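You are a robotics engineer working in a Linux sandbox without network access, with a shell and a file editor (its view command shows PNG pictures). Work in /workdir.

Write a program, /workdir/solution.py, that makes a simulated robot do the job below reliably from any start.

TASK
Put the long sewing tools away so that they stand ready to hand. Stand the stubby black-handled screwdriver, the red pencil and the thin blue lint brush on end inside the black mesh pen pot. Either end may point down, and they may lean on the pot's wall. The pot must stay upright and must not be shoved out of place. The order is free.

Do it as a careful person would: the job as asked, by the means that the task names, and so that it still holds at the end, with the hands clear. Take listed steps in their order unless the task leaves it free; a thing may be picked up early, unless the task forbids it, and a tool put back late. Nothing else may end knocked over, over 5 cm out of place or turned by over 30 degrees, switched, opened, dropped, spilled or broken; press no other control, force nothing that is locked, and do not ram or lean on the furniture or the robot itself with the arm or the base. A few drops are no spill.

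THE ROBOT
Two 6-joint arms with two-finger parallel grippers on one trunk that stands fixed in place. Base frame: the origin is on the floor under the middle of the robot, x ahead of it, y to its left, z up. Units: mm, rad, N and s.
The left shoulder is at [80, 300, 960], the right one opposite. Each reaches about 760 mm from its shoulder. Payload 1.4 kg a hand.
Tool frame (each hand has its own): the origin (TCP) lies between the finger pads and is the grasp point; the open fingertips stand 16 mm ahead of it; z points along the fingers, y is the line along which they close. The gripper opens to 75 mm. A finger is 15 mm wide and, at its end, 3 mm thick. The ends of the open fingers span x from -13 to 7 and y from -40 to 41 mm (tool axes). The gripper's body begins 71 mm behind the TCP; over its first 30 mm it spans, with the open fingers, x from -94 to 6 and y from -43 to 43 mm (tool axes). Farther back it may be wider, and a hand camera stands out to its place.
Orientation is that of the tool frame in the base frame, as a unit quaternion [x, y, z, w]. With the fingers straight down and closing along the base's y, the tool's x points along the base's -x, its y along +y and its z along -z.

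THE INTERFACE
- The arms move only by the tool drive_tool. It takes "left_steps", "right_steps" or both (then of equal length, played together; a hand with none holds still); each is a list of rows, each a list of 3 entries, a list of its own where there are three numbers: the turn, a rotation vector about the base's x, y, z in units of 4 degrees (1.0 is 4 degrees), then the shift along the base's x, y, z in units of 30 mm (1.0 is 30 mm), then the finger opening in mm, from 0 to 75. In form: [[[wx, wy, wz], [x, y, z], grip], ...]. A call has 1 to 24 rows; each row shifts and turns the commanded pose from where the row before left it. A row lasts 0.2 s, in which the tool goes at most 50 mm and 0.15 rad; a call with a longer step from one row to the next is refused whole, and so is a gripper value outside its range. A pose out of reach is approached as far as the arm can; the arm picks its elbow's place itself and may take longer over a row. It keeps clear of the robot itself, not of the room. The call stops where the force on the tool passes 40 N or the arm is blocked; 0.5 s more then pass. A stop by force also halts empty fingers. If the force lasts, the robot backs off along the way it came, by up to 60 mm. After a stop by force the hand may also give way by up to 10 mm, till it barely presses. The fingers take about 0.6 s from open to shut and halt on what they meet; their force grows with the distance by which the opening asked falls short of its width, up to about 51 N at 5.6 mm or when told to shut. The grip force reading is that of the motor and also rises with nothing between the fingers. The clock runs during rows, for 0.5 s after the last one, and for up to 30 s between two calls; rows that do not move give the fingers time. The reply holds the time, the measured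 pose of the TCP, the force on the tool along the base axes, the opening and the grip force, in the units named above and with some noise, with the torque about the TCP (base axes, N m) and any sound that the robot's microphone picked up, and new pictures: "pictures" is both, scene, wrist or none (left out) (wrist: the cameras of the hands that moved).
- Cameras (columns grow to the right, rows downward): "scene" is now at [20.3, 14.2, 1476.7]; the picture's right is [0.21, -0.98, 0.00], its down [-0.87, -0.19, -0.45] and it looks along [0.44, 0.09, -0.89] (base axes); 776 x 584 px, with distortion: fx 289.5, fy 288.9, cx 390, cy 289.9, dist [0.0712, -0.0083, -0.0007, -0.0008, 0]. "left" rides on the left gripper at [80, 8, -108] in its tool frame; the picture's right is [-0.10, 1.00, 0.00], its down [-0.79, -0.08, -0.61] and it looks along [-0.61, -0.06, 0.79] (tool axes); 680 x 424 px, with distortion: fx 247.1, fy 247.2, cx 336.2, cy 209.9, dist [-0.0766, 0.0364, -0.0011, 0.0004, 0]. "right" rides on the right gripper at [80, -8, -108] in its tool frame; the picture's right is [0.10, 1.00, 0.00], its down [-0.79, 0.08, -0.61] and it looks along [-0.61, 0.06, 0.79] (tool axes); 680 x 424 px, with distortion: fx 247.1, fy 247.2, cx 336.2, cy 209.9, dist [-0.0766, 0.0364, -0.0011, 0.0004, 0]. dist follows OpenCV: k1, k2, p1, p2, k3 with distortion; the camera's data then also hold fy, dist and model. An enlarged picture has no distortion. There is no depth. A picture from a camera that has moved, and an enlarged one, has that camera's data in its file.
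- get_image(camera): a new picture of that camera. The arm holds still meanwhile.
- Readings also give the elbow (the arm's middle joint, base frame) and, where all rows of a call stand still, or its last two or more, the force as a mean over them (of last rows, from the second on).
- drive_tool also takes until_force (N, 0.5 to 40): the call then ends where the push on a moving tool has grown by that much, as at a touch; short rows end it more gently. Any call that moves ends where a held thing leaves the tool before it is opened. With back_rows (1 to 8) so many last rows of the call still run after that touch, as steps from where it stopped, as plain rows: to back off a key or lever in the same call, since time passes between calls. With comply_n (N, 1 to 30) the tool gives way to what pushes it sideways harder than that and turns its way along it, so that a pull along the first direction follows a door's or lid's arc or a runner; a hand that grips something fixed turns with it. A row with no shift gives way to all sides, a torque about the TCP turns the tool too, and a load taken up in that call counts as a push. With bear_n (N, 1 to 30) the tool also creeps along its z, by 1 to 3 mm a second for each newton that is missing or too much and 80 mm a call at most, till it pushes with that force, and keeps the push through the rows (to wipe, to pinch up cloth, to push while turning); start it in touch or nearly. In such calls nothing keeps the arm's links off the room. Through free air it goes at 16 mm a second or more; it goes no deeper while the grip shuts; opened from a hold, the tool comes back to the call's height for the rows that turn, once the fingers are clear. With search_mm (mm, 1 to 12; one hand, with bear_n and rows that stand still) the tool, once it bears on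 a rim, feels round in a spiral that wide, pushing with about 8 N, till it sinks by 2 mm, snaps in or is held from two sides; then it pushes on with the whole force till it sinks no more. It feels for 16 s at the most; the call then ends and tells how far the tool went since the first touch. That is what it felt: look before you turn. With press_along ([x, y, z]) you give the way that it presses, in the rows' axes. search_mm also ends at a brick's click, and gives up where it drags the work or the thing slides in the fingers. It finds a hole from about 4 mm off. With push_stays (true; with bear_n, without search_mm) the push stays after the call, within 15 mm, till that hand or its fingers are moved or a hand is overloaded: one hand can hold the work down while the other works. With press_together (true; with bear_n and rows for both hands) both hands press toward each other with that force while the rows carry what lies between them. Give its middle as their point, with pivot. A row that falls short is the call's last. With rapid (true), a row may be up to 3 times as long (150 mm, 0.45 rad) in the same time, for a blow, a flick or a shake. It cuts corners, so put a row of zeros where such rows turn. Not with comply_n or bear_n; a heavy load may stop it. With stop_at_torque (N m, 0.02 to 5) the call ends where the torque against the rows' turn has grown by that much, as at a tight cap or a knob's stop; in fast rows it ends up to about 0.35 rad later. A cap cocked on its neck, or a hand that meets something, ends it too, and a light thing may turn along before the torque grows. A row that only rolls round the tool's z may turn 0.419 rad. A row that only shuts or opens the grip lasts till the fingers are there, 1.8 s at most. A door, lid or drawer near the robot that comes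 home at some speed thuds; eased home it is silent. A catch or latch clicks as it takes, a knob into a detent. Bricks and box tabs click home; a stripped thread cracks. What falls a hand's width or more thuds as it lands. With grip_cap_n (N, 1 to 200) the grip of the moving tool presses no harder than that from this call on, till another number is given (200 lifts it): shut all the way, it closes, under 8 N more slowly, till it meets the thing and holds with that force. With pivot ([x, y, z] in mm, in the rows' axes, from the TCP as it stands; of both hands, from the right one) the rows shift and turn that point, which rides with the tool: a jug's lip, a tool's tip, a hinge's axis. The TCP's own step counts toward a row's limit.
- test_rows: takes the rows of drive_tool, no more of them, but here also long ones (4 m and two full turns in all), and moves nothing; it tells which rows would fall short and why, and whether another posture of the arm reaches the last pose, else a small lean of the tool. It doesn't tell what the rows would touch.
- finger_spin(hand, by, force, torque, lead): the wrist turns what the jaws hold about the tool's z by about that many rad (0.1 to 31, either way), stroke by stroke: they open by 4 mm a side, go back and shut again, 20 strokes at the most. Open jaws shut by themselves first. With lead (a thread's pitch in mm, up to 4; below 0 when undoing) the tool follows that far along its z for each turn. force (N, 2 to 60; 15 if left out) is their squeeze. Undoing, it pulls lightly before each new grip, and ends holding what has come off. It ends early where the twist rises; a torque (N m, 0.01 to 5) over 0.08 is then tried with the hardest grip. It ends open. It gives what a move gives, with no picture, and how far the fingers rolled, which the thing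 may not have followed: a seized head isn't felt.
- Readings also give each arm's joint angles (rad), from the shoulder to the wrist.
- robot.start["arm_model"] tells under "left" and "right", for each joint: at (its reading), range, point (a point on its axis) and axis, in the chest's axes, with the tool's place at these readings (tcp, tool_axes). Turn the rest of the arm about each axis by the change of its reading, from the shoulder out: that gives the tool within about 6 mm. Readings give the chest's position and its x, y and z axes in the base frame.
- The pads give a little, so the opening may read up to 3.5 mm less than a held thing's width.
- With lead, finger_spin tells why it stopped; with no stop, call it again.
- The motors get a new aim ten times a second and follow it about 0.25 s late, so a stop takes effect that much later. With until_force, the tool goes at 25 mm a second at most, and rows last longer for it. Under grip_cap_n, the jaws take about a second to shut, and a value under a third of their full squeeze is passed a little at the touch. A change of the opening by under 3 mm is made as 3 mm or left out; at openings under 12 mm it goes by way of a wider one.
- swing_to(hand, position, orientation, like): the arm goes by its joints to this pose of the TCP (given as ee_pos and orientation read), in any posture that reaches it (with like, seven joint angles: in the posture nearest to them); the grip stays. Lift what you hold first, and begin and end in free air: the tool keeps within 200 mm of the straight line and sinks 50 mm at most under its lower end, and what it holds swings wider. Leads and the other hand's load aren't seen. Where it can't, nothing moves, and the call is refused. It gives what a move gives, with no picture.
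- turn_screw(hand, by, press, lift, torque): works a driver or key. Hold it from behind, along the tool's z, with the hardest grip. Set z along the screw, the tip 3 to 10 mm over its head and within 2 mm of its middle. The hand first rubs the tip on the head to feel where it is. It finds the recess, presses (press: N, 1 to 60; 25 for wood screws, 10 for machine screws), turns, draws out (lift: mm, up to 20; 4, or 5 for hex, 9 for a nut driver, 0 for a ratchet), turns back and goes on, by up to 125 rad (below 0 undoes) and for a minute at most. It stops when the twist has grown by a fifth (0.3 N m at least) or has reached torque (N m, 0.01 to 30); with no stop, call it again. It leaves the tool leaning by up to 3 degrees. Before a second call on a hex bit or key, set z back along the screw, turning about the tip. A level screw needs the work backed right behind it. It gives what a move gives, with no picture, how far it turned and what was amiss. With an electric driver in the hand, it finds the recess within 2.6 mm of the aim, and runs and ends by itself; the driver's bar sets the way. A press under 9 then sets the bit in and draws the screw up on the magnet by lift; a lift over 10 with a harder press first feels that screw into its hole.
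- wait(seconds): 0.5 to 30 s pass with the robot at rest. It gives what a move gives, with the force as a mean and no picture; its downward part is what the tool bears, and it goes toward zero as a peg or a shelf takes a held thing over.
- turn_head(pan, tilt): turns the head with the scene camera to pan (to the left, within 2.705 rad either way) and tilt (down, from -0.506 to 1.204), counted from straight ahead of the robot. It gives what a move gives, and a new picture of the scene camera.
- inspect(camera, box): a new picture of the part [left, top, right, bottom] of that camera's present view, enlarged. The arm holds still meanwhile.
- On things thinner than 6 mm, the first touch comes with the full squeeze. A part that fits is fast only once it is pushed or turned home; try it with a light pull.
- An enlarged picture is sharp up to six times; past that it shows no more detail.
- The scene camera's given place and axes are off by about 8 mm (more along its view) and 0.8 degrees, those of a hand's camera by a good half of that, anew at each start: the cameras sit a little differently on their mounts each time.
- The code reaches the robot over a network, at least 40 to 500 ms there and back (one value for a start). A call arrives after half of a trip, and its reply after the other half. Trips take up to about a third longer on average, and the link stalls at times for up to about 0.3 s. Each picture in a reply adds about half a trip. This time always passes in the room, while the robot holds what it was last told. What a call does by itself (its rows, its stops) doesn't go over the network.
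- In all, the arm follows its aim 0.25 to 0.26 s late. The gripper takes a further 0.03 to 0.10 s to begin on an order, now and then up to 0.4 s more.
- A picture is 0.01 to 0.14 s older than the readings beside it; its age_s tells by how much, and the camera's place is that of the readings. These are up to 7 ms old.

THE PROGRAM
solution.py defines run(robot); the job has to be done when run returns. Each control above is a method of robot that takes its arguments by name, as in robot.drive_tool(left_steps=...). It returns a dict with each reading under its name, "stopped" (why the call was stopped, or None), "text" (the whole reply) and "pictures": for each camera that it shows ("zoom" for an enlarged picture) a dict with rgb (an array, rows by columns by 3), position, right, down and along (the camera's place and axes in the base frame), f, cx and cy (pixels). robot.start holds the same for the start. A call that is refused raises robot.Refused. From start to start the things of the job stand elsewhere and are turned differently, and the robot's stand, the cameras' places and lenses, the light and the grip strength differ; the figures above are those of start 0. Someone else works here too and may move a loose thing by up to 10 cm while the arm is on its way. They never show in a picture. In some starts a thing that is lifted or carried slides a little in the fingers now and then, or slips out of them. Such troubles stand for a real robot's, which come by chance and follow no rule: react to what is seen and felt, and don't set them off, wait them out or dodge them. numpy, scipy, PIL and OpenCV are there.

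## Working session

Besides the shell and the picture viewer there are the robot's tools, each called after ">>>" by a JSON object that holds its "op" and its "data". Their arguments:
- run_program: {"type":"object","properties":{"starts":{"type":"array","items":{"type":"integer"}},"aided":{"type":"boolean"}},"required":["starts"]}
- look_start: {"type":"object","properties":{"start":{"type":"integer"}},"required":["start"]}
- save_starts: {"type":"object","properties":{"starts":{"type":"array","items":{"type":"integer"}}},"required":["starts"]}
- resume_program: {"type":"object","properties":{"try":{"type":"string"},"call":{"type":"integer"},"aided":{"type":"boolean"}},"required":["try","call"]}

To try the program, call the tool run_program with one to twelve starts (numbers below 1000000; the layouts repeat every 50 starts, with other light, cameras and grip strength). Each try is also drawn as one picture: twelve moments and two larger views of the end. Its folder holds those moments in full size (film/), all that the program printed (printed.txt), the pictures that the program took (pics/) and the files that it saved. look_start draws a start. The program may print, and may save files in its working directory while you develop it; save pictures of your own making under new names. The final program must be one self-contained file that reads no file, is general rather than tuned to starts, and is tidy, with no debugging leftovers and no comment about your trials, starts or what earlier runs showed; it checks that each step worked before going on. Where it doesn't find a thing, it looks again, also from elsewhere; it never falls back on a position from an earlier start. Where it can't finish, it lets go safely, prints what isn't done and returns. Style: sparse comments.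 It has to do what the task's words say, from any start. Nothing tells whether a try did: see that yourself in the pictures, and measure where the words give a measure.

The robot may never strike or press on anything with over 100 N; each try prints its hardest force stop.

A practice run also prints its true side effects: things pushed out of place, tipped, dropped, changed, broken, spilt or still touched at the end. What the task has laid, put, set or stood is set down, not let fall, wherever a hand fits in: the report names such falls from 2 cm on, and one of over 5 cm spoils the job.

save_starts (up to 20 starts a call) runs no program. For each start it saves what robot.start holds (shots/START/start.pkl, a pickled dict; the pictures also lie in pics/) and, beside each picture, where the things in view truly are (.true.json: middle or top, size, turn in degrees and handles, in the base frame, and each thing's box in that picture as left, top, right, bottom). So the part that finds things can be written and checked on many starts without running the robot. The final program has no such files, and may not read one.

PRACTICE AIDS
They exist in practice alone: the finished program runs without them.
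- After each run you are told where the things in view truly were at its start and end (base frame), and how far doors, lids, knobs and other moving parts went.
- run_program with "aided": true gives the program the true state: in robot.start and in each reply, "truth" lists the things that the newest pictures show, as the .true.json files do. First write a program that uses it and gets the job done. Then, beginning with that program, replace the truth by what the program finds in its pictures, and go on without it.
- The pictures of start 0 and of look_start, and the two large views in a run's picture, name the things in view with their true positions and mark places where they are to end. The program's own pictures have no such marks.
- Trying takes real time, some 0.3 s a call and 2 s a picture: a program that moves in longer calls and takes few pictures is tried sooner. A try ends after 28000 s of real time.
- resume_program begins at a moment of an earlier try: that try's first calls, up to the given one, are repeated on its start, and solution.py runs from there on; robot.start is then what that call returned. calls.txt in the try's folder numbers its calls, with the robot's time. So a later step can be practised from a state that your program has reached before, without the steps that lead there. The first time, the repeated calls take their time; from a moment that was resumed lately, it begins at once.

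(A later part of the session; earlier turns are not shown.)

```bash
cd /workdir && cat src/b_see.py
```

```text
# ---------------------------------------------------------------- seeing

def camera_of(picture):
    u, _, vt = np.linalg.svd(np.column_stack([picture[k] for k in ("right", "down", "along")]))
    return Pose(np.array(picture["position"], float), u @ vt)


class View:
    """A picture as maps of colour evidence (-0.5 to 0.5, and 0 where hidden), with its camera."""

    def __init__(self, picture, distance):
        self.camera = camera_of(picture)
        self.focal = np.array([picture["f"], picture.get("fy", picture["f"])])
        self.centre = np.array([picture["cx"], picture["cy"]])
        self.dist, self.distance = picture.get("dist"), distance
        self.image = cv2.GaussianBlur(picture["rgb"].astype(np.float32), (0, 0), 0.6)
        self.maps = self._evidence(self.image, picture["f"] / distance)
        self.size = np.array(picture["rgb"].shape[1::-1])

    @staticmethod
    def _evidence(image, pixels_per_mm):
        def filtered(operation, reach):
            size = 2 * int(reach * pixels_per_mm + 0.2) + 1
            return cv2.morphologyEx(image, operation, cv2.getStructuringElement(cv2.MORPH_ELLIPSE, (size, size)))

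        no_mesh, no_glare = filtered(cv2.MORPH_CLOSE, 1.2), filtered(cv2.MORPH_OPEN, 3.0)
        level = no_mesh.sum(2)
        low, high = np.percentile(level, [78, 92])
        table = np.median(no_mesh[(level >= low) & (level <= high)], 0) + 1
        r, g, b = np.moveaxis(np.stack([no_mesh, no_glare]) / table, 3, 0)
        red = ramp((r - g - np.maximum(g - b, 0)) / (r + 0.15), 0.1, 0.35).max(0)
        blue = ramp((b - r) / (b + 0.08), 0.12, 0.3).max(0)
        dark = ramp(no_mesh.max(2) / table.max(), 0.72, 0.24) * (1 - 0.7 * np.maximum(red, blue))
        return np.dstack([red - 0.5, blue - 0.5, dark - 0.5, np.ones_like(dark)]).astype(np.float32)

    def show_change(self, earlier):
        """Replaces every colour's evidence by that of a change since an earlier picture of the same part."""
        now, then = self.image + 20, earlier.image + 20
        ratio = np.log(now / then)
        change = cv2.GaussianBlur(norm(ratio - np.median(ratio, axis=(0, 1))), (0, 0), 1.0)
        self.maps[..., :SEEN] = ramp(change, 0.2, 0.7)[..., None] - 0.5

    def project(self, points):
        q = self.camera.local(points)
        depth = np.maximum(q[..., 2], 1e-3)
        x, y = np.clip(q[..., 0] / depth, -9, 9), np.clip(q[..., 1] / depth, -9, 9)
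        if self.dist is not None:
            k1, k2, p1, p2 = self.dist[:4]
            r = np.minimum(x * x + y * y, 3.5)
            gain = 1 + k1 * r + k2 * r * r
            x, y = (x * gain + 2 * p1 * x * y + p2 * (r + 2 * x * x),
                    y * gain + 2 * p2 * x * y + p1 * (r + 2 * y * y))
        return np.stack([x, y], -1) * self.focal + self.centre

    def sample(self, points):
        pixels = self.project(points.reshape(-1, 3)).astype(np.float32)
        block = np.resize(pixels, (len(pixels) // 256 + 1, 256, 2))
        found = cv2.remap(self.maps, block, None, cv2.INTER_LINEAR)
        return found.reshape(-1, 4)[:len(pixels)].reshape(points.shape[:-1] + (4,))

    def hide(self, points, margin=2):
        mask = np.zeros(self.maps.shape[:2], np.uint8)
        hull = cv2.convexHull(np.round(self.project(points)).astype(np.int32))
        cv2.fillConvexPoly(mask, hull, 1)
        cv2.polylines(mask, [hull], True, 1, 2 * margin + 1)
        self.maps[mask > 0] = 0

    def hide_hand(self, hand, opening, margin=2):
        for heights in ([16, -14], [-14, -32], [-32, -48, -62]):
            for points in finger_points(opening, heights):
                self.hide(hand.place(points), margin)
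        reach = max(47, opening / 2 + 22)
        self.hide(hand.place(grid([-95, 7], [-reach, reach], [-60, -100])), margin)
        self.hide(hand.place(grid([-75, -13], [-31, 31], [-100, -150])), margin)

    def hide_tool(self, tool, rod, margin=3.0):
        around = unit(grid([-1, 0, 1], [-1, 0, 1], [-1, 0, 1]))
        balls = tool.balls(rod)
        for part in np.array_split(balls, 4):
            self.hide((part[:, None, :3] + (part[:, None, 3:] + margin) * around).reshape(-1, 3), 4)


def zoom(robot, camera, whole, points):
    """An enlarged part of a camera's whole view that takes in the points."""
    pixels = whole.project(points)
    middle, size = (pixels.min(0) + pixels.max(0)) / 2, whole.size
    half = size / 2 * np.clip((np.ptp(pixels, axis=0) / size).max(), 1 / 8, 1)
    middle = np.clip(middle, half, size - half)
    box = [int(round(v)) for v in (*(middle - half), *(middle + half))]
    view = View(robot.inspect(camera=camera, box=box)["pictures"]["zoom"], norm(points.mean(0) - whole.camera.p))
    view.request = {"camera": camera, "box": box}
    return view


def zoom_again(robot, earlier):
    view = View(robot.inspect(**earlier.request)["pictures"]["zoom"], earlier.distance)
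    view.camera = earlier.camera
    return view


def column(foot, radius, low, high):
    around = foot + radius * heading(np.arange(24) * 15 * DEG)
    return np.vstack([around + low * Z, around + high * Z])


def tool_contrast(view, tool, centres, axes, blur=0.0):
    """For each pose and station: how the station stands out in its colour, whether it is seen, its weight."""
    parts = []
    for low, high, colour, weight in tool.marks:
        edges = np.linspace(low, high, int((high - low) / (3 + blur)) + 2)
        parts += [(s, colour, weight * (edges[1] - edges[0])) for s in (edges[1:] + edges[:-1]) / 2]
    stations, colours, weights = np.array(parts).T
    radius = np.where(weights > 0, tool.radius(stations), 3.0)[:, None]
    inner = radius * np.array([-0.8, -0.4, 0, 0.4, 0.8])
    outer = radius * np.array([1.05, 1.3]) + blur + np.array([1.0, 2.5])
    sight = centres - view.camera.p
    across = unit(np.cross(axes, sight))
    past_near_end = (np.abs(stations) > tool.half) & (stations * (axes * sight).sum(1, keepdims=True) < 0)
    skin = np.where(past_near_end, -0.7, 0.7) * tool.radius(stations)
    middle = centres[:, None] + stations[:, None] * axes[:, None] + skin[..., None] * np.cross(axes, across)[:, None]
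    found = view.sample(middle[:, :, None] + np.hstack([inner, outer, -outer])[..., None] * across[:, None, None])
    own = np.take_along_axis(found, colours.astype(int)[None, :, None, None], 3)[..., 0]
    steps = own[..., :5].mean(2) - np.stack([own[..., 5:7].mean(2), own[..., 7:].mean(2)])
    return np.maximum(steps.min(0), 0) + np.minimum(steps.max(0), 0), found[..., :5, SEEN].mean(2), weights


def tool_agreement(view, tool, centres, axes, blur=0.0):
    """About the length, in mm, over which the picture agrees with each pose."""
    contrast, seen, weights = tool_contrast(view, tool, centres, axes, blur)
    return ((contrast - 0.15 * (weights > 0)) * seen) @ weights


def broadside(view, centres, axes):
    return norm(np.cross(axes, unit(centres - view.camera.p)))


def tool_score(view, tool, centres, axes, blur=0.0):
    return tool_agreement(view, tool, centres, axes, blur) * broadside(view, centres, axes)


def tool_quality(view, tool, rod):
    """Mean contrast of the visible stations, and the share of the tool that they make up."""
    contrast, seen, weights = tool_contrast(view, tool, rod.c[None], rod.d[None])
    shown = seen[0] * np.maximum(weights, 0)
    return contrast[0] @ shown / max(shown.sum(), 1), shown.sum() / np.maximum(weights, 0).sum()


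def is_plain(view, tool, rod, least_contrast, least_share):
    contrast, share = tool_quality(view, tool, rod)
    return contrast > least_contrast and share > least_share


def in_batches(score, rows, size=500):
    return np.concatenate([score(rows[i:i + size]) for i in range(0, len(rows), size)])


def pot_score(view, feet, blur=0.0, tilts=np.zeros((1, 3))):
    """Contrast of the rim and of the outline of the base, 1 at best, for each foot point."""
    radial = heading(np.arange(40) * 9 * DEG)
    total = 0
    for height, is_rim in ((94.7, True), (4.0, False)):
        ring = height * Z + 38.7 * radial
        middle = feet[:, None] + ring + np.cross(tilts[:, None], ring - POT_TOP)
        normal = unit(np.cross(np.cross(Z, radial), middle - view.camera.p))
        sideways = (normal * radial).sum(2, keepdims=True)
        normal = normal * np.sign(sideways)
        half = np.hypot(1.9 * sideways, 3.6 * normal[..., 2:])
        beyond = half + blur + np.array([1.0, 2.5])
        if is_rim:
            offsets = np.concatenate([half * np.array([-0.7, -0.25, 0.25, 0.7]), beyond, -beyond], 2)
        else:
            steps = blur + np.array([0.7, 1.5, 2.5, 4.0])
            offsets = np.concatenate([half - steps, half + steps], 2)
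        dark = view.sample(middle[:, :, None] + offsets[..., None] * normal[:, :, None])[..., DARK]
        total = total + (dark[..., :4].mean(2) - dark[..., 4:].mean(2)).mean(1) * (0.7 if is_rim else 0.3)
    return total


def fit_mount(view, hand, opening):
    """How far the hand's camera sits from its stated place (tool axes), from the outline of the fingers."""
    z = np.linspace(14, -40, 16)
    edge, out = [], []
    for sign in (-1, 1):
        edge += [np.column_stack([FINGER_FRONT + 0 * z, sign * (opening / 2 + finger_thickness(z)), z]),
                 np.column_stack([finger_back(z), sign * opening / 2 + 0 * z, z])[:12],
                 np.tile([FINGER_FRONT, sign * (opening / 2 + 1), FINGER_END], (4, 1))]
        out += [np.tile(sign * Y, (16, 1)), np.tile(-sign * Y, (12, 1)), np.tile([0.8, 0, 0.6], (4, 1))]
    edge, out = np.vstack(edge), np.vstack(out)

    def score(rows, steps):
        probes = edge[:, None] + np.concatenate([-steps, steps])[:, None] * out[:, None]
        dark = view.sample(hand.place(probes - rows[:, None, None]))[..., DARK]
        return (dark[..., :len(steps)].mean(2) - dark[..., len(steps):].mean(2)).mean(1)

    rows = grid(span(14, 2), span(14, 2), span(14, 2))
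    start = rows[in_batches(lambda r: score(r, np.array([1.0, 2.5, 4.0])), rows).argmax()]
    return maximise(lambda r: score(r, np.array([0.4, 1.0, 1.8])), start, [2, 1, 2])


def table_spots(middle, half_x, half_y, step, height):
    return grid(middle[0] + span(half_x, step), middle[1] + span(half_y, step), [height])


def fit_lying(view, tool, rod):
    """Refines the pose of a lying tool."""
    along, shown = heading(bearing(rod.d)), broadside(view, rod.c, rod.d)
    spread = np.array([4 / max(shown, 0.4) ** 1.5, 4, 4 / tool.half, 3 * DEG])

    def poses(rows):
        axes = heading(bearing(rod.d) + rows[:, 2], np.clip(rows[:, 3], -14 * DEG, 14 * DEG))
        return rod.at(tool.rest) + rows[:, :1] * along + rows[:, 1:2] * np.cross(Z, along) - tool.rest * axes, axes

    def score(rows):
        return (shown * tool_agreement(view, tool, *poses(rows)) - 0.1 * (rows[:, 0] / spread[0]) ** 2
                - (40 if tool.fat else 150) * rows[:, 3] ** 2)

    row, best = maximise(score, np.zeros(4), spread, 16)
    return Rod(*(part[0] for part in poses(row[None]))), best


def find_lying(view, tool, spots, yaws):
    """The pose that is most like the tool with its middle at one of the spots, and its score."""
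    colour = tool.marks[0][2]
    ring = spots[:, None] + (2 * tool.radius(0) + 3) * heading(np.arange(12) * 30 * DEG)
    stands_out = view.sample(spots)[:, colour] - view.sample(ring)[..., colour].mean(1)
    rows = grid(np.argsort(-stands_out)[:400], np.arange(*yaws, (10 if tool.fat else 4) * DEG))
    centres, axes = spots[rows[:, 0].astype(int)], heading(rows[:, 1])
    scores = in_batches(lambda i: tool_score(view, tool, centres[i], axes[i], 2.5), np.arange(len(rows)))
    fits = []
    for _ in range(3):
        best = scores.argmax()
        fits.append(fit_lying(view, tool, Rod(centres[best], axes[best])))
        scores[(norm(centres - centres[best]) < 25) & (axes @ axes[best] > 0.8)] = -np.inf
    return max(fits, key=lambda fit: fit[1])


def find_pot(view, spots):
    """The middle of the pot's foot, near one of the spots, and its score."""
    start = spots[in_batches(lambda feet: pot_score(view, feet, 3.0), spots).argmax()]
    row, score = maximise(lambda rows: pot_score(view, start + rows), np.zeros(3), [3, 3, 0])
    return start + row, score


def find_tilted_pot(view, foot, reach):
    """The pot in a view whose camera's pose is in doubt: its foot if it stood upright, its tilt and its score."""
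    along = unit(foot + POT_TOP - view.camera.p)
    across = unit(np.cross(along, Z))
    axes = np.array([across, np.cross(along, across), along])

    def score(rows, blur=0.0):
        return pot_score(view, foot + rows[:, :3] @ axes, blur, rows[:, 3:] @ np.array([X, Y]))

    rows = grid(span(reach, 4), span(reach, 4), [0], span(5 * DEG, 5 * DEG), span(5 * DEG, 5 * DEG))
    start = rows[in_batches(lambda r: score(r, 2.5), rows).argmax()]
    row, best = maximise(score, start, [2, 2, 15, 3 * DEG, 3 * DEG], 20)
    return foot + row[:3] @ axes, np.append(row[3:], 0), best


def hide_rim_and_floor(view, foot):
    around = heading(np.arange(25) * 15 * DEG)
    for pair in zip(around, around[1:]):
        view.hide(foot + np.vstack([r * np.array(pair) + h * Z for r in (POT_INNER, POT_OUTER) for h in (91, 98)]), 1)
    view.hide(column(foot, POT_OUTER, 0, 8), 1)


def find_standing(views, tool, way, foot):
    """The tool as it leans in the pot with that end down (1: the working end), or None; and its score."""
    low_room, high_room = (POT_INNER - 13, 50) if tool.fat else (POT_INNER - 3, POT_INNER - 3)

    def poses(rows):
        low = np.column_stack([rows[:, :2], np.full(len(rows), POT_FLOOR - TABLE)])
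        up = unit(np.column_stack([rows[:, 2:] - rows[:, :2], np.full(len(rows), POT_RIM - POT_FLOOR)]))
        return foot + low + tool.half * up, -way * up

    def outside(rows):
        return np.maximum(norm(rows[:, :2]) - low_room, 0) + np.maximum(norm(rows[:, 2:]) - high_room, 0)

    def score(rows, blur=0.0):
        return sum(tool_score(view, tool, *poses(rows), blur) for view in views) - outside(rows)

    rows = grid(*[span(room, room / 5) for room in (low_room, low_room, high_room, high_room)])
    rows = rows[outside(rows) < 1]
    row, best = maximise(score, rows[in_batches(lambda r: score(r, 2.0), rows).argmax()], [4, 4, 4, 4])
    return Rod(*(part[0] for part in poses(row[None]))) if best > 7 else None, best


def fit_carried(views, tool, held, hand):
    """The held tool where the changes in the views show it, and the lower of its scores in them."""
    way, rod = lower_end(tool, held)[0], held.carried(hand)
    marks = [(max(tool.half - 90, -20), tool.half - 1, 1.0), (tool.half + 2, tool.half + 14, -1.0)]
    outline = replace(tool, marks=[(*sorted((way * a, way * b)), DARK, weight) for a, b, weight in marks])
    station = (FINGER_END * Z - held.c) @ held.d
    hinges = np.array([hand.R[:, 1], np.cross(rod.d, hand.R[:, 1])])
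    spread = np.array([10, 10, 10, 7 * DEG, 3 * DEG])

    def poses(rows):
        axes = Rotation.from_rotvec(rows[:, 3:] @ hinges).apply(rod.d)
        return rod.at(station) + rows[:, :3] - station * axes, axes

    def scores(rows, blur=0.0):
        return np.array([tool_score(view, outline, *poses(rows), blur) for view in views])

    def score(rows, blur=0.0):
        return scores(rows, blur).sum(0) - np.log1p((rows / spread) ** 2).sum(1)

    rows = grid(span(30, 5), span(30, 5), span(30, 10) - 10, span(30 * DEG, 6 * DEG), [0])
    row, _ = maximise(score, rows[in_batches(lambda r: score(r, 2.5), rows).argmax()], 0.5 * spread, 22)
    return Rod(*(part[0] for part in poses(row[None]))), scores(row[None]).min()
```

```bash
cd /workdir && cat src/c_plan.py src/d_arm.py
```

```text
# ---------------------------------------------------------------- planning

HOVER = 56.0      # of the fingertips over the table
OVER_POT = 112.0  # of a tool's lower end over the pot's floor


def placed(balls, pose):
    return np.column_stack([pose.place(balls[:, :3]), balls[:, 3]])


def gap_between(these, those):
    if not len(these) or not len(those):
        return np.inf
    return (norm(these[:, None, :3] - those[:, :3]) - these[:, 3:] - those[:, 3]).min()


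def gap_to_pot(balls, foot):
    return (np.maximum(norm(balls[:, :2] - foot[:2]) - POT_OUTER, balls[:, 2] - POT_RIM) - balls[:, 3]).min()


def gap_to_wall(balls, foot):
    """From the pot's wall, on either side of it."""
    aside = np.abs(norm(balls[:, :2] - foot[:2]) - (POT_INNER + POT_OUTER) / 2) - (POT_OUTER - POT_INNER) / 2
    return (np.hypot(np.maximum(aside, 0), np.maximum(balls[:, 2] - POT_RIM, 0)) - balls[:, 3]).min()


def gap_to_table(balls):
    return (balls[:, 2] - balls[:, 3]).min() - TABLE


@dataclass
class Scene:
    """What the head has seen."""
    views: list
    foot: np.ndarray     # of the pot
    standing: dict       # tool: its rod, counted from the pot's foot
    lying: dict = field(default_factory=dict)   # tool: its rod
    scores: dict = field(default_factory=dict)  # of the lying tools' fits

    def shift(self, by):
        self.foot = self.foot + by
        self.lying = {tool: rod.shifted(by) for tool, rod in self.lying.items()}
        for view in self.views:
            view.camera = view.camera.shifted(by)

    def is_bare(self, points):
        found = np.array([view.sample(points * (X + Y) + TABLE * Z) for view in self.views])
        seen = found[..., SEEN] > 0.99
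        return seen.any(0) & ~(seen & (found[..., :SEEN].max(-1) > -0.15)).any(0)

    def edge(self):
        """The x at which the table begins."""
        rows = np.arange(280, 520, 4)
        bare = self.is_bare(grid(rows, span(300, 20), [0])).reshape(len(rows), -1).mean(1)
        return rows[np.argmax(np.minimum.accumulate(bare[::-1])[::-1] > 0.3)]

    def contents(self):
        return np.vstack([np.empty((0, 4))] + [tool.balls(rod.shifted(self.foot)) for tool, rod in self.standing.items()])

    def others(self, but):
        return np.vstack([np.empty((0, 4))] + [tool.balls(rod) for tool, rod in self.lying.items() if tool is not but])

    def pot_gap(self, balls):
        return min(gap_to_pot(balls, self.foot), gap_between(balls, self.contents()))

    def gap(self, balls, but):
        """How clear the balls stay of the pot and, with a lesser demand, of the lying tools."""
        return min(self.pot_gap(balls), gap_between(balls, self.others(but)) + 10)


@dataclass
class Grasp:
    side: str
    tool: Tool
    station: float
    way: int      # 1: the hand's x points to the tool's working end
    pitch: float
    lean: float = 0.0

    @property
    def width(self):
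        return 2 * self.tool.radius(self.station)

    @property
    def opening(self):
        return max(self.width + 20, 32) + 26 * abs(self.lean)

    @property
    def tip(self):
        """The point between the fingertips that goes under the tool's axis; it is nearer to the lower finger."""
        return np.array([np.interp(self.pitch, [-0.2, 0.2], [FINGER_FRONT, FINGER_HEEL]), 13 * self.lean, FINGER_END])

    def is_like(self, other):
        return ((self.side, self.tool, self.way) == (other.side, other.tool, other.way)
                and abs(self.pitch - other.pitch) < 10 * DEG and abs(self.lean - other.lean) < 10 * DEG)

    def pose(self, rod):
        R = hand_axes(bearing(self.way * rod.d), self.pitch, self.lean)
        height = TABLE + (self.opening / 2 - abs(self.tip[1])) * abs(np.sin(self.lean))
        return Pose(rod.at(self.station) * (X + Y) + height * Z - R @ self.tip, R)

    def held(self):
        along = np.array([np.cos(self.pitch), 0, np.sin(self.pitch)])
        crossing = self.tip * (X + Z) + self.tool.axis_height * np.cross(Y, along)
        return Rod(crossing - self.station * self.way * along, self.way * along)

    def level(self):
        return replace(self, lean=0.0)

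    def room(self, rod):
        pose = self.pose(rod)
        return joint_room(self.side, pose, pose.shifted(HOVER * Z))

    def gap(self, rod, scene):
        return scene.gap(placed(hand_balls(self.opening), self.pose(rod)), self.tool)


def pot_grasps(tool, sides, pitches, leans=(0,)):
    """Grasps from which the tool can go straight into the pot."""
    return [Grasp(side, tool, station, 1 if station < 0 else -1, pitch * DEG, lean * DEG)
            for pitch, lean, station, side in itertools.product(pitches, leans, tool.holds, sides)]


def plan_pot_grasp(tool, scene, sides, failed):
    def worth(grasp):
        return (min(grasp.room(rod), 0.3) + grasp.pitch - 1.5 * abs(grasp.lean) + min(grasp.gap(rod, scene), 50) / 200
                - 0.2 * sum(map(grasp.is_like, failed)))

    rod = scene.lying[tool]
    grasps = pot_grasps(tool, sides, tool.pitches, (0, -7, 7))
    return max((grasp for grasp in grasps if grasp.room(rod) > 0.09 and grasp.gap(rod, scene) > 18
                and sum(map(grasp.is_like, failed)) < 3), key=worth, default=None)


def free_lies(tool, scene, sides):
    """Poses on the bare table from which the tool is easy to take for the pot, the nearest first."""
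    rod = scene.lying[tool]
    rows = grid(np.arange(340, 620, 20), span(380, 20), np.arange(0, 360, 15) * DEG)
    centres, axes = np.column_stack([rows[:, :2], np.full(len(rows), TABLE + tool.axis_height)]), heading(rows[:, 2])
    along, aside = grid(span(tool.half + 25, 15), span(45, 15)).T
    free = scene.is_bare(centres[:, None] + along[:, None] * axes[:, None]
                         + aside[:, None] * np.cross(Z, axes)[:, None]).all(1)
    effort = (norm(centres - rod.c) + 40 * np.abs(wrap(rows[:, 2] - bearing(rod.d)))
              + 1.5 * np.maximum(scene.edge() + 110 - rows[:, 0], 0))
    grasps = pot_grasps(tool, sides, tool.pitches[:1])
    for i in np.flatnonzero(free)[np.argsort(effort[free])]:
        lie = Rod(centres[i], axes[i])
        if any(grasp.room(lie) > 0.24 and grasp.gap(lie, scene) > 50 for grasp in grasps) \
                and scene.gap(tool.balls(lie), tool) > 50:
            yield lie


def plan_lie(grasp, lies, scene):
    level = grasp.level()
    return next((lie for lie in lies if level.room(lie) > 0.1 and level.gap(lie, scene) > 40), None)


def plan_shift(tool, scene, sides, failed):
    """A grasp that reaches the tool where it lies, and a handier place for it."""
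    def awkward(grasp):
        return (1.4 * abs(grasp.lean) + 0.5 * abs(grasp.pitch - 0.1) + abs(grasp.station - tool.handles[0]) / 250
                - np.interp(grasp.room(rod), [0, 0.06, 0.16], [0, 0.3, 0.43]) - min(grasp.gap(rod, scene), 25) / 25
                + 0.15 * sum(map(grasp.is_like, failed)))

    rod = scene.lying[tool]
    grasps = [Grasp(side, tool, station, way, pitch * DEG, lean * DEG) for side, station, way, pitch, lean
              in itertools.product(SIDES, tool.handles, (1, -1), range(-36, 25, 6), range(-36, 37, 4))]
    grasps = [grasp for grasp in grasps if grasp.room(rod) > 0.02 and grasp.gap(rod, scene) > 4]
    lies = list(itertools.islice(free_lies(tool, scene, sides), 300))
    plans = ((grasp, plan_lie(grasp, lies, scene)) for grasp in sorted(grasps, key=awkward))
    return next((plan for plan in plans if plan[1]), (None, None))


def pointing(yaw, slant):
    """The hand with its fingers that far from straight down, toward yaw, and its camera below."""
    return hand_axes(yaw + np.pi, -slant)


@dataclass
class Entry:
    """How a held tool goes into the pot."""
    yaw: float
    slant: float        # of the fingers, at the end
    swing: float        # by this much more they slant above the pot, where the arm would be overstretched
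    end: np.ndarray     # the lower end, in the tool frame
    spot: np.ndarray    # where that end meets the floor, from the pot's foot
    down: np.ndarray    # the way in

    def aim(self, foot, height):
        """Where the lower end is while it is that high over the pot's floor."""
        return foot + self.spot + height * self.down / self.down[2]

    def pose(self, foot, height):
        R = pointing(self.yaw, self.slant + self.swing * ramp(height, 20, 100))
        return Pose(self.aim(foot, height) - R @ self.end, R)

    def room(self, side, foot):
        return joint_room(side, *(self.pose(foot, height) for height in (0, 30, OVER_POT + 24)))


def approach(side, yaw, end, foot):
    """A pose short of the pot, with the tool's lower end above its contents."""
    R = pointing(yaw, 45 * DEG)
    near = Pose(foot + POT_TOP + 55 * Z - 110 * heading(yaw) - R @ end, R)
    poses = (near.shifted(back * unit((arm_root(side) - foot) * (X + Y))) for back in range(0, 160, 20))
    return next((pose for pose in poses if joint_room(side, pose) > 0.1), near)


def entries(side, tool, held, yaw, foot):
    """Ways in at the pot's middle, the best first; the screwdriver leans so that the fingers clear the rim."""
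    way, end = lower_end(tool, held)
    upright = np.arccos(way * held.d[2])
    for lean in (10, 6, 14, 2, 18, 24, -4) if tool.fat else (0, 7, -7, 14):
        slant = min(upright - lean * DEG, 76 * DEG)
        down = -Z if tool.fat else way * pointing(yaw, slant) @ held.d
        swings = [Entry(yaw, slant, min(swing * DEG, 80 * DEG - slant), end, (POT_FLOOR - TABLE) * Z, down)
                  for swing in (0, 7, 14, 21)]
        yield max(swings, key=lambda entry: min(entry.room(side, foot), 0.13))


def plan_heading(side, tool, held, scene, least):
    """Where the fingers should point at the pot, with the head's view of it left free; None if out of reach."""
    foot, eye, edge = scene.foot, scene.views[0].camera.p, scene.edge()
    farther = foot + 14 * (Z + unit((foot - arm_root(side)) * (X + Y)))

    def worth(yaw):
        short = approach(side, yaw, lower_end(tool, held)[1], foot)
        rooms = np.array([entry.room(side, farther) for entry in entries(side, tool, held, yaw, farther)])
        if min(rooms.max(), joint_room(side, short)) < least:
            return -np.inf
        ease = (3 * np.minimum(rooms, 0.13) - 0.06 * np.arange(len(rooms)))[rooms >= least].max()
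        aside = -outward(side) * wrap(yaw - bearing(foot - eye))
        return ease - 0.6 * abs(aside - 60 * DEG) - max(edge + 70 - short.place(held.c)[0], 0) / 150

    yaw = max(-outward(side) * np.arange(0, 121, 7.5) * DEG, key=worth)
    return yaw if worth(yaw) > -np.inf else None


def plan_entry(side, tool, held, yaw, scene, foot, avoid):
    """The lean and the spot on the floor that keep the tool and the hand clearest of pot and contents."""
    ways = list(entries(side, tool, held, yaw, foot))
    rooms = [entry.room(side, foot) for entry in ways]
    ways = [entry for entry, room in zip(ways, rooms) if room >= min(max(rooms), 0.06)]
    contents, hand, body = scene.contents(), hand_balls(20), tool.balls(held)
    fingers = np.pad(np.vstack(finger_points(15, np.arange(FINGER_END, -62, -2))), ((0, 0), (0, 1)))

    def worth(entry):
        poses = [entry.pose(scene.foot, height) for height in ((0, 35, 70, 100) if tool.fat else (0, 40))]
        swept, last = np.vstack([placed(body, pose) for pose in poses]), poses[0]
        wall = gap_to_wall(swept, scene.foot)
        clear = min(wall, gap_to_wall(placed(fingers, last), scene.foot) + 1, gap_between(swept, contents) + 3,
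                    gap_between(placed(hand, last), contents) + 8, gap_to_table(placed(hand, last)) - 10,
                    *(norm(entry.aim(0, 70) - point) for point in avoid))
        return clear + 0.25 * (entry.spot @ heading(yaw) if tool.fat else wall)

    shifts = grid(span(28, 4), span(28, 4), [0]) * (0.5 if tool.fat else 1)
    shifts = shifts[norm(shifts) <= shifts.max()]
    return max((replace(way, spot=way.spot + shift) for way in ways for shift in shifts), key=worth)


# ---------------------------------------------------------------- moving

GRIP_FORCE = 25
# Joint angles of a free left arm: out of the head's way, with the hand's camera on the table's middle.
LOOKOUTS = np.array([[0.7, -0.23, 1.96, 0.54, -1.23, 1.76], [0.55, -0.3, 1.7, 0.75, -0.95, 1.7]])


class Setback(Exception):
    """A step went wrong; the job goes on from a fresh look."""


class Arm:
    def __init__(self, robot, side):
        self.robot, self.side = robot, side
        self._read(robot.start)
        self.command, self.grip = self.pose, 75.0
        self.whole = View(robot.start["pictures"][side], 300)
        self.lens = Pose(self.pose.local(self.whole.camera.p), self.pose.R.T @ self.whole.camera.R)
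        self.mount, self.mount_score = np.zeros(3), 0.3
        self.lookouts = [forward(side, q) for q in LOOKOUTS * (1 if side == "left" else MIRROR)]
        self.table = TABLE + 4  # its height by this arm's readings
        self.grasp = self.tool = self.held = None

    def _read(self, reply):
        self.pose = Pose(np.array(reply[f"{self.side}_ee_pos"], float),
                         Rotation.from_quat(reply[f"{self.side}_orientation"]).as_matrix())
        self.opening = reply[f"{self.side}_width"]
        self.borne = reply[f"{self.side}_ft_force"][2]

    def balls(self):
        hand = hand_balls(self.opening)
        return np.vstack([hand, self.tool.balls(self.held)]) if self.tool else hand

    def is_holding(self):
        return self.tool is not None and 0.6 * self.grasp.width - 2.5 < self.opening < self.grasp.width + 5

    def follow(self, poses, grips=None):
        """Sends the poses as rows, each with its opening or else with the present one."""
        steps = [(step, grip) for a, b, grip in zip([self.command] + poses, poses, grips or itertools.repeat(self.grip))
                 for step in a.steps_to(b, 40, 0.14)]
        for first in range(0, len(steps), 24):
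            part = [(self.command, None)] + steps[first:first + 24]
            rows = [[(rotvec(b.R @ a.R.T) / (4 * DEG)).tolist(), ((b.p - a.p) / 30).tolist(), float(grip)]
                    for (a, _), (b, grip) in zip(part, part[1:])]
            reply = self.robot.drive_tool(**{f"{self.side}_steps": rows}, grip_cap_n=GRIP_FORCE)
            self._read(reply)
            self.command = self.pose if reply["stopped"] else part[-1][0]
            if self.tool and not self.is_holding():
                name, self.tool = self.tool.name, None
                raise Setback(f"the {name} is not in the fingers")
            if reply["stopped"]:
                raise Setback(reply["stopped"])

        self.grip = opening
        self.follow([self.command] * 2)

    def line(self, goal, step=12.0):
        self.follow(self.command.steps_to(goal, step, 0.06))

    def shift(self, by, step=12.0):
        self.line(self.command.shifted(by), step)

    def travel(self, goal, scene=None):
        """Goes by the joints, arching as high as it takes to clear the table and the pot."""
        start, stop = inverse(self.side, self.command), inverse(self.side, goal)
        balls = self.balls()

        def path(arch, shares):
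            joints = start + shares[:, None] * (stop - start)
            joints[:, 1] -= arch * np.sin(np.pi / 2 * np.minimum(4 * np.minimum(shares, 1 - shares), 1))
            return [forward(self.side, q) for q in joints]

        def gap(pose):
            there = placed(balls, pose)
            return min(gap_to_table(there) - 10, scene.gap(there, self.tool) if scene else np.inf)

        def shortfall(arch):
            shares = np.linspace(0, 1, 31)
            gaps = np.array([gap(pose) for pose in path(arch, shares)])
            wanted = np.minimum(40, np.minimum(gaps[0] + 120 * shares, gaps[-1] + 120 * (1 - shares)) - 4)
            return max((wanted - gaps).max(), 0) + arch

        arch = min(np.arange(0, 0.9, 0.1), key=shortfall)
        fine = np.linspace(0, 1, 121)
        poses = path(arch, fine)
        rows = np.cumsum([0] + [max(norm(b.p - a.p) / 28, norm(rotvec(b.R @ a.R.T)) / 0.1, np.abs(stop - start).max() / 11)
                                for a, b in zip(poses, poses[1:])])
        count = int(rows[-1]) + 3
        pace = np.minimum(np.minimum(np.arange(1, count + 1), np.arange(count, 0, -1)), 3) / 3
        done = np.cumsum(pace) / pace.sum() * rows[-1]
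        self.follow(path(arch, np.interp(done, rows, fine)))

    def reach(self, goal, point, tolerance=2.0, tries=5):
        """Moves straight until the readings show that point of the hand at its goal, short of overstretching."""
        for attempt in range(tries):
            error = goal.place(point) - self.pose.place(point)
            rotation = rotvec(goal.R @ self.pose.R.T) * (attempt < 2)
            if norm(error) < tolerance and norm(rotation) < 2 * DEG:
                return
            aims = [self.command.turned(turn(share * rotation), self.command.place(point)).shifted(share * error)
                    for share in (1, 0.75, 0.5, 0.25)]
            self.line(max(aims, key=lambda aim: min(joint_room(self.side, aim), -0.025)))

    def lower(self, point, path, height, step=4.0):
        """Brings the point down to that height, the hand following path(z); True if something bears it before."""
        stalled, axes = 0.0, path(self.pose.place(point)[2]).R
        while stalled < (7 if self.borne > 2.5 else 15):
            here = self.pose.place(point)
            if here[2] < height + 1:
                return False
            drop = min(step, max(here[2] - height, 3))
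            now, then = path(here[2]), path(here[2] - drop)
            drift = np.clip((now.place(point) - here) * (X + Y) * (0.6 if stalled < 3 else 0), -3, 3)
            turned, axes = self.command.turned(then.R @ axes.T, self.command.place(point)), then.R
            self.line(turned.shifted(then.place(point) - now.place(point) + drift))
            sunk = here[2] - self.pose.place(point)[2]
            stalled = stalled + drop - max(sunk, 0) if sunk < 0.4 * drop else 0.0
        return True

    def touch_down(self, point, goal):
        """Lowers the hand from above its goal until the table bears it; False if it doesn't."""
        height = goal.place(point)[2]
        self.reach(goal.shifted(38 * Z), point, 3.0, 3)
        self.shift(-14 * Z)
        if not self.lower(point, lambda z: goal.shifted((z - height) * Z), height - 25):
            return False
        self.table = (self.table + np.clip(self.fingertip_level(), TABLE - 6, TABLE + 14)) / 2
        return True

    def shut(self, width, lean):
        """Grips on the table; a leaning hand sinks meanwhile, so that its lower finger stays on the table."""
        if abs(lean) > 5 * DEG:
            count = int((self.grip - width) / 5)
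            grips = np.linspace(self.grip, width + 6, count + 1)[1:].tolist()
            self.follow([self.command.shifted((grip - self.grip) / 2 * abs(np.sin(lean)) * Z) for grip in grips], grips)
        self.set_grip(0.0)

    def lift(self, height, step=12.0):
        """Goes up, and toward the shoulder as far as the arm is overstretched."""
        inward = unit((arm_root(self.side) - self.command.p) * (X + Y))
        goals = [self.command.shifted(height * Z + back * inward) for back in range(0, 41, 5)]
        self.line(max(goals, key=lambda goal: min(joint_room(self.side, goal), 0)), step)

    def let_go(self, opening):
        self.tool = None
        self.set_grip(opening)
        self.lift(70)

    def fingertip_level(self):
        return self.pose.place(np.vstack(finger_points(self.opening, [FINGER_END])))[:, 2].min()

    def camera(self):
        return Pose(self.pose.place(self.lens.p), self.pose.R @ self.lens.R)

    def look(self, distance, calibrate=False):
        view = View(self.robot.get_image(camera=self.side)["pictures"][self.side], distance)
        view.camera = self.camera()
        if calibrate:
            mount, score = fit_mount(view, self.pose, self.opening)
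            if score > self.mount_score:
                self.mount, self.mount_score = mount, score
        view.camera = view.camera.shifted(self.pose.R @ self.mount)
        view.hide_hand(self.pose, self.opening)
        return view

    def zoom(self, points):
        self.whole.camera = self.camera()
        return zoom(self.robot, self.side, self.whole, points)
```

```bash
cd /workdir && cat src/e_job.py
```

```text
# ---------------------------------------------------------------- the job

class Job:
    def __init__(self, robot):
        self.robot = robot
        self.arms = {side: Arm(robot, side) for side in SIDES}
        self.head = self.scene = None
        self.gazes = itertools.cycle([(0.0, 0.95), (0.0, 0.85), (0.3, 0.9), (-0.3, 0.9)])
        self.offset = np.zeros(3)  # from the head's positions to the arms'
        self.offsets = []          # as measured at each tool
        self.sighting = None       # by a hand, of a tool that may have been moved
        self.inserted = {}         # tool: which end went down
        self.failed = []           # grasps that did not work

    # ------------------------------------------------------------ looking

    def turn_head(self):
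        pan, tilt = next(self.gazes)
        self.head = View(self.robot.turn_head(pan=pan, tilt=tilt)["pictures"]["scene"], 850)

    def zoom(self, points):
        view = zoom(self.robot, "scene", self.head, points - self.offset)
        view.camera = view.camera.shifted(self.offset)
        return view

    def side_view(self, arm, radius, height):
        """The room about the pot from a free hand's camera, set to agree with the head; None if it isn't seen."""
        for _ in arm.lookouts:
            self.park(arm)
            seen = self.scene.foot
            for doubt in (72, 8):
                view = arm.zoom(column(seen, radius + doubt, -doubt / 2, height + doubt / 2))
                seen, tilt, score = find_tilted_pot(view, seen, doubt)
            if score > 0.17:
                view.camera = view.camera.turned(turn(-tilt), seen + POT_TOP).shifted(self.scene.foot - seen)
                return view
            arm.lookouts.reverse()
        return None

    def locate_pot(self, view, reach):
        """Finds the pot again within reach of its last place; returns how far it has moved."""
        foot, score = find_pot(view, table_spots(self.scene.foot, reach, reach, 4, TABLE))
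        if score < 0.22:
            raise Setback("the pot is not to be seen")
        moved, self.scene.foot = norm(foot - self.scene.foot), foot
        return moved

    def find_contents(self, views):
        """Notes how the tools that were put into the pot stand in it."""
        scene, views = self.scene, copy.deepcopy([view for view in views if view])
        for view in views:
            hide_rim_and_floor(view, scene.foot)
        for tool, way in self.inserted.items():
            rod, _ = find_standing(views, tool, way, scene.foot)
            if rod:
                scene.standing[tool] = rod.shifted(-scene.foot)

    def survey(self, far=760, wide=450):
        """Looks over the table for the pot, the tools and the free room."""
        self.settle()
        views = [self.zoom(grid([290, far], [-60 * sign, wide * sign], [TABLE, POT_RIM])) for sign in (1, -1)]
        region = [(far + 290) / 2, 0], (far - 290) / 2, wide
        foot, score = max((find_pot(view, table_spots(*region, 5, TABLE)) for view in views), key=lambda f: f[1])
        if score < 0.22:
            self.turn_head()
            raise Setback("the pot is not to be seen")
        scene = self.scene = Scene(views, foot, self.scene.standing if self.scene else {})
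        if self.inserted:
            above = self.zoom(column(foot, 60, 0, 180))
            self.locate_pot(above, 12)
            self.find_contents([above] + [self.side_view(arm, 50, 160) for arm in self.arms.values()])
        for view in views:
            self.find_tools(view, region)
        if self.sighting:
            (tool, expected, seen), self.sighting = self.sighting, None
            if tool in scene.lying and norm(scene.lying[tool].c - expected.c) < 5:
                self.trust(tool, seen)

    def trust(self, tool, seen):
        """Shifts all that the head sees so that it agrees with a hand's sighting of a tool."""
        by = (seen.at(tool.rest) - self.scene.lying[tool].at(tool.rest)) * (X + Y)
        self.offset = self.offset + by
        self.offsets.append(self.offset)
        self.scene.shift(by)
        self.scene.lying[tool] = tool.resting(seen)

    def settle(self):
        """Returns from the last sighting's offset to the usual one."""
        if self.offsets:
            usual = np.median(self.offsets, 0)
            self.scene.shift(usual - self.offset)
            self.offset = usual

    def find_tools(self, view, region):
        """Notes the tools that lie on the table in this view."""
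        scene = self.scene
        view.hide(column(scene.foot, POT_OUTER, 0, POT_RIM - TABLE))
        for tool, rod in scene.standing.items():
            view.hide_tool(tool, rod.shifted(scene.foot))
        for tool in TOOLS:
            rod, score = find_lying(view, tool, table_spots(*region, 3, TABLE + tool.axis_height), (0, 2 * np.pi))
            if score > scene.scores.get(tool, 0.3 * tool.half) and is_plain(view, tool, rod, 0.33, 0.5):
                scene.lying[tool], scene.scores[tool] = rod, score
                scene.standing.pop(tool, None)
                self.inserted.pop(tool, None)

    def search(self, tool):
        """Looks for a missing tool over more of the table, then behind the pot with each hand's camera."""
        self.turn_head()
        self.survey(900, 620)
        for arm in self.arms.values():
            if tool in self.scene.lying or tool in self.scene.standing:
                return
            view = self.side_view(arm, 220, 100)
            if view:
                self.find_tools(view, (self.scene.foot, 200, 200))

    # ------------------------------------------------------------ on the table

    def park(self, arm):
        if norm(arm.command.p - arm.lookouts[0].p) > 5:
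            arm.travel(arm.lookouts[0], self.scene)

    def other(self, arm):
        return next(other for other in self.arms.values() if other is not arm)

    def spot_from_above(self, arm, grasp):
        """Hovers over a lying tool and corrects the scene by what the hand's camera shows."""
        tool, rod = grasp.tool, self.scene.lying[grasp.tool]
        gap = grasp.gap(rod, self.scene)
        hover = grasp.pose(rod).shifted(HOVER * Z)
        away = max(40 - gap, 0) * unit((hover.place(-60 * (X + Z)) - self.scene.foot) * (X + Y))
        arm.grip = 60.0
        arm.travel(max((hover.shifted(away), hover.shifted(away / 2), hover),
                       key=lambda pose: joint_room(arm.side, pose) > 0), self.scene)
        view = arm.look(200, calibrate=True)
        spots = table_spots(rod.c, 46, 46, 2, arm.table + tool.axis_height)
        seen, _ = find_lying(view, tool, spots, bearing(rod.d) + np.array([-20, 21]) * DEG)
        if not is_plain(view, tool, seen, 0.25, 0.5):
            raise Setback(f"the {tool.name} is not where it was")
        if norm((seen.at(tool.rest) - rod.at(tool.rest))[:2]) > np.clip(gap - 8, 14, 24):
            self.sighting = tool, rod, seen
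            raise Setback(f"the {tool.name} may have been moved")
        self.trust(tool, seen)

    def straddle(self, arm, grasp, leeway):
        """Sets the open fingers on the table on both sides of the tool; returns its pose as seen from there."""
        tool, rod = grasp.tool, self.scene.lying[grasp.tool]
        arm.grip, skid = grasp.opening, np.zeros(3)
        for attempt in range(4):
            if attempt:
                arm.lift(36)
            goal = grasp.pose(rod).shifted(-skid)
            if joint_room(arm.side, goal) < -0.025:
                raise Setback(f"the {tool.name} is out of this hand's reach")
            if not arm.touch_down(grasp.tip, goal):
                raise Setback("the fingers did not find the table")
            view, here = arm.look(150), arm.pose.place(grasp.tip)
            seen, _ = fit_lying(view, tool, tool.resting(rod, arm.fingertip_level()))
            if not is_plain(view, tool, seen, 0.14, 0.3):
                raise Setback(f"the {tool.name} is not between the fingers")
            along, across = (np.array([seen.d, np.cross(Z, seen.d)]) @ ((seen.at(grasp.station) - here) * (X + Y)))
            is_between = abs(across) < (8 if abs(grasp.lean) < 10 * DEG else 6)
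            if is_between and abs(along) < leeway * (1 + attempt / 3):
                return seen
            rod = seen if is_between else seen.shifted(((rod.c - seen.c) @ seen.d) * seen.d)
            skid = 0.5 * (here - goal.place(grasp.tip)) * (X + Y)
        raise Setback(f"the fingers do not get around the {tool.name}")

    def pick(self, arm, grasp, leeway):
        """Takes the tool under the hand, within leeway of the grasp's station, and lifts it a little."""
        tool = grasp.tool
        rod = self.straddle(arm, grasp, leeway)
        arm.shut(grasp.width, grasp.lean)
        held = rod.within(arm.pose)
        arm.grasp, arm.tool, arm.held = grasp, tool, Rod(held.c * (X + Z), unit(held.d * (X + Z)))
        arm.lift(60, 9.0)

    def lay(self, arm, lie):
        """Sets the held tool down on the table."""
        grasp = arm.grasp.level()
        goal = grasp.pose(lie)
        arm.travel(goal.shifted(HOVER * Z), self.scene)
        arm.touch_down(grasp.tip, goal)
        arm.let_go(grasp.opening)

    # ------------------------------------------------------------ at the pot

    def wait_by_pot(self, arm):
        """Carries the tool to just short of the pot; returns the hand's heading and the pot from two sides."""
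        scene = self.scene
        for _ in range(4):
            yaw = plan_heading(arm.side, arm.tool, arm.held, scene, -0.03)
            if yaw is None:
                raise Setback("the pot is out of this hand's reach")
            arm.travel(approach(arm.side, yaw, lower_end(arm.tool, arm.held)[1], scene.foot), scene)
            above = self.zoom(np.vstack([column(scene.foot, 150, 0, 100), scene.foot + 230 * Z]))
            moved = self.locate_pot(above, 112)
            beside = self.side_view(self.other(arm), 55, 220) if moved < 20 else None
            if beside:
                if moved > 4:
                    self.find_contents([above, beside])
                return yaw, [above, beside]
        raise Setback("the pot is not seen from two sides")

    def line_up(self, arm, blocked):
        """Brings the tool over the pot; returns its way in and the pot's foot in the arm's readings, or None."""
        tool, scene = arm.tool, self.scene
        yaw, earlier = self.wait_by_pot(arm)
        foot, height = scene.foot, OVER_POT + 32
        entry = plan_entry(arm.side, tool, arm.held, yaw, scene, foot, blocked)
        arm.line(entry.pose(foot, height + 12), 15.0)
        for _ in range(4):
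            arm.reach(entry.pose(foot, height), entry.end, 3.0, 3)
            views = [zoom_again(self.robot, view) for view in earlier]
            if self.locate_pot(views[0], 112) > 4:
                break
            for view, before in zip(views, earlier):
                view.show_change(before)
            seen, score = fit_carried(views, tool, arm.held, arm.pose.shifted(scene.foot - foot))
            if score < 3:
                break
            arm.held = arm.held.pivoted(FINGER_END * Z, seen.d @ arm.pose.R)
            foot = scene.foot + arm.pose.place(arm.held.c) - seen.c
            entry, height = plan_entry(arm.side, tool, arm.held, yaw, scene, foot, blocked), OVER_POT
            if norm(entry.pose(foot, height).p - arm.pose.p) < 9:
                return entry, foot
        else:
            return entry, foot
        arm.lift(30)
        return None, None

    def insert(self, arm):
        """Stands the held tool in the pot."""
        tool, blocked = arm.tool, []

        def descend(height, step):
            floor = foot[2] + entry.spot[2]
            return arm.lower(entry.end, lambda z: entry.pose(foot, z - floor), floor + height, step)

        self.settle()
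        for _ in range(5):
            entry, foot = self.line_up(arm, blocked)
            if entry is None:
                continue
            arm.reach(entry.pose(foot, OVER_POT), entry.end, 2.0, 4)
            if not descend(16, 7.0):
                descend(2, 4.0)
            if arm.pose.place(entry.end)[2] - entry.aim(foot, 0)[2] < 16:
                self.inserted[tool] = lower_end(tool, arm.held)[0]
                arm.let_go(arm.opening + (9 if tool.fat else 14))
                return
            blocked.append(entry.aim(0, 70))
            arm.line(entry.pose(foot, OVER_POT + 30))
        raise Setback(f"the {tool.name} does not go down into the pot")

    # ------------------------------------------------------------ the whole

    def reaching_sides(self, tool):
        """The arms that get the tool into the pot with ease, or else at all."""
        held = pot_grasps(tool, SIDES, tool.pitches)[0].held()
        choices = ([side for side in SIDES if plan_heading(side, tool, held, self.scene, least) is not None]
                   for least in (0.1, 0.05, 0.0))
        return next((sides for sides in choices if sides), [])

    def advance(self, tool):
        """Puts the tool into the pot, or first to where it is easier to take."""
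        for _ in range(3):
            task = tool, self.scene, self.reaching_sides(tool), self.failed
            grasp, lie = plan_pot_grasp(*task), None
            if grasp is None:
                grasp, lie = plan_shift(*task)
            if grasp is None:
                raise Setback(f"no hand reaches the {tool.name} and the pot")
            arm = self.arms[grasp.side]
            self.park(self.other(arm))
            self.failed.append(grasp)
            self.spot_from_above(arm, grasp)
            if grasp.room(self.scene.lying[tool]) > 0.015 and grasp.gap(self.scene.lying[tool], self.scene) > 3:
                break
        self.pick(arm, grasp, 3.5 if tool.fat and not lie else 7 if tool.fat or not lie else 15)
        if lie is None:
            self.insert(arm)
        else:
            self.lay(arm, plan_lie(grasp, free_lies(tool, self.scene, task[2]), self.scene) or lie)
        self.failed.clear()

    def clear_hands(self):
        """Sets down whatever is still held and parks both arms."""
        for arm in self.arms.values():
            if arm.tool:
                balls = placed(arm.balls(), arm.pose)
                if self.scene.pot_gap(balls) < 10:
                    arm.lift(max(POT_RIM + 40 - balls[:, 2].min(), 0))
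                lies = free_lies(arm.tool, self.scene, self.reaching_sides(arm.tool) or SIDES)
                self.lay(arm, plan_lie(arm.grasp, lies, self.scene) or self.scene.lying[arm.tool])
            elif self.scene and (arm.fingertip_level() < TABLE + 36
                                 or self.scene.pot_gap(placed(arm.balls(), arm.pose)) < 10):
                arm.let_go(max(arm.opening, 20))
            self.park(arm)

    def work(self):
        """Returns the tools that are not seen to stand in the pot."""
        tries = Counter()
        for _ in range(45):
            try:
                self.clear_hands()
                if self.head is None:
                    self.turn_head()
                self.survey()
                tool = next((tool for tool in TOOLS if tool not in self.scene.standing and tries[tool] < 12), None)
                if tool is None:
                    break
                tries[tool] += 1
                if tool not in self.scene.lying:
                    tries[tool] += 5
                    self.search(tool)
                if tool in self.scene.lying:
                    self.advance(tool)
            except (Setback, self.robot.Refused) as setback:
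                print(f"Trying again: {setback}")
        return [tool for tool in TOOLS if not self.scene or tool not in self.scene.standing]


def run(robot):
    left_over = Job(robot).work()
    for tool in left_over:
        print(f"Not done: the {tool.name} is not seen to stand in the pot.")
    if not left_over:
        print("All three tools stand in the pot.")
```

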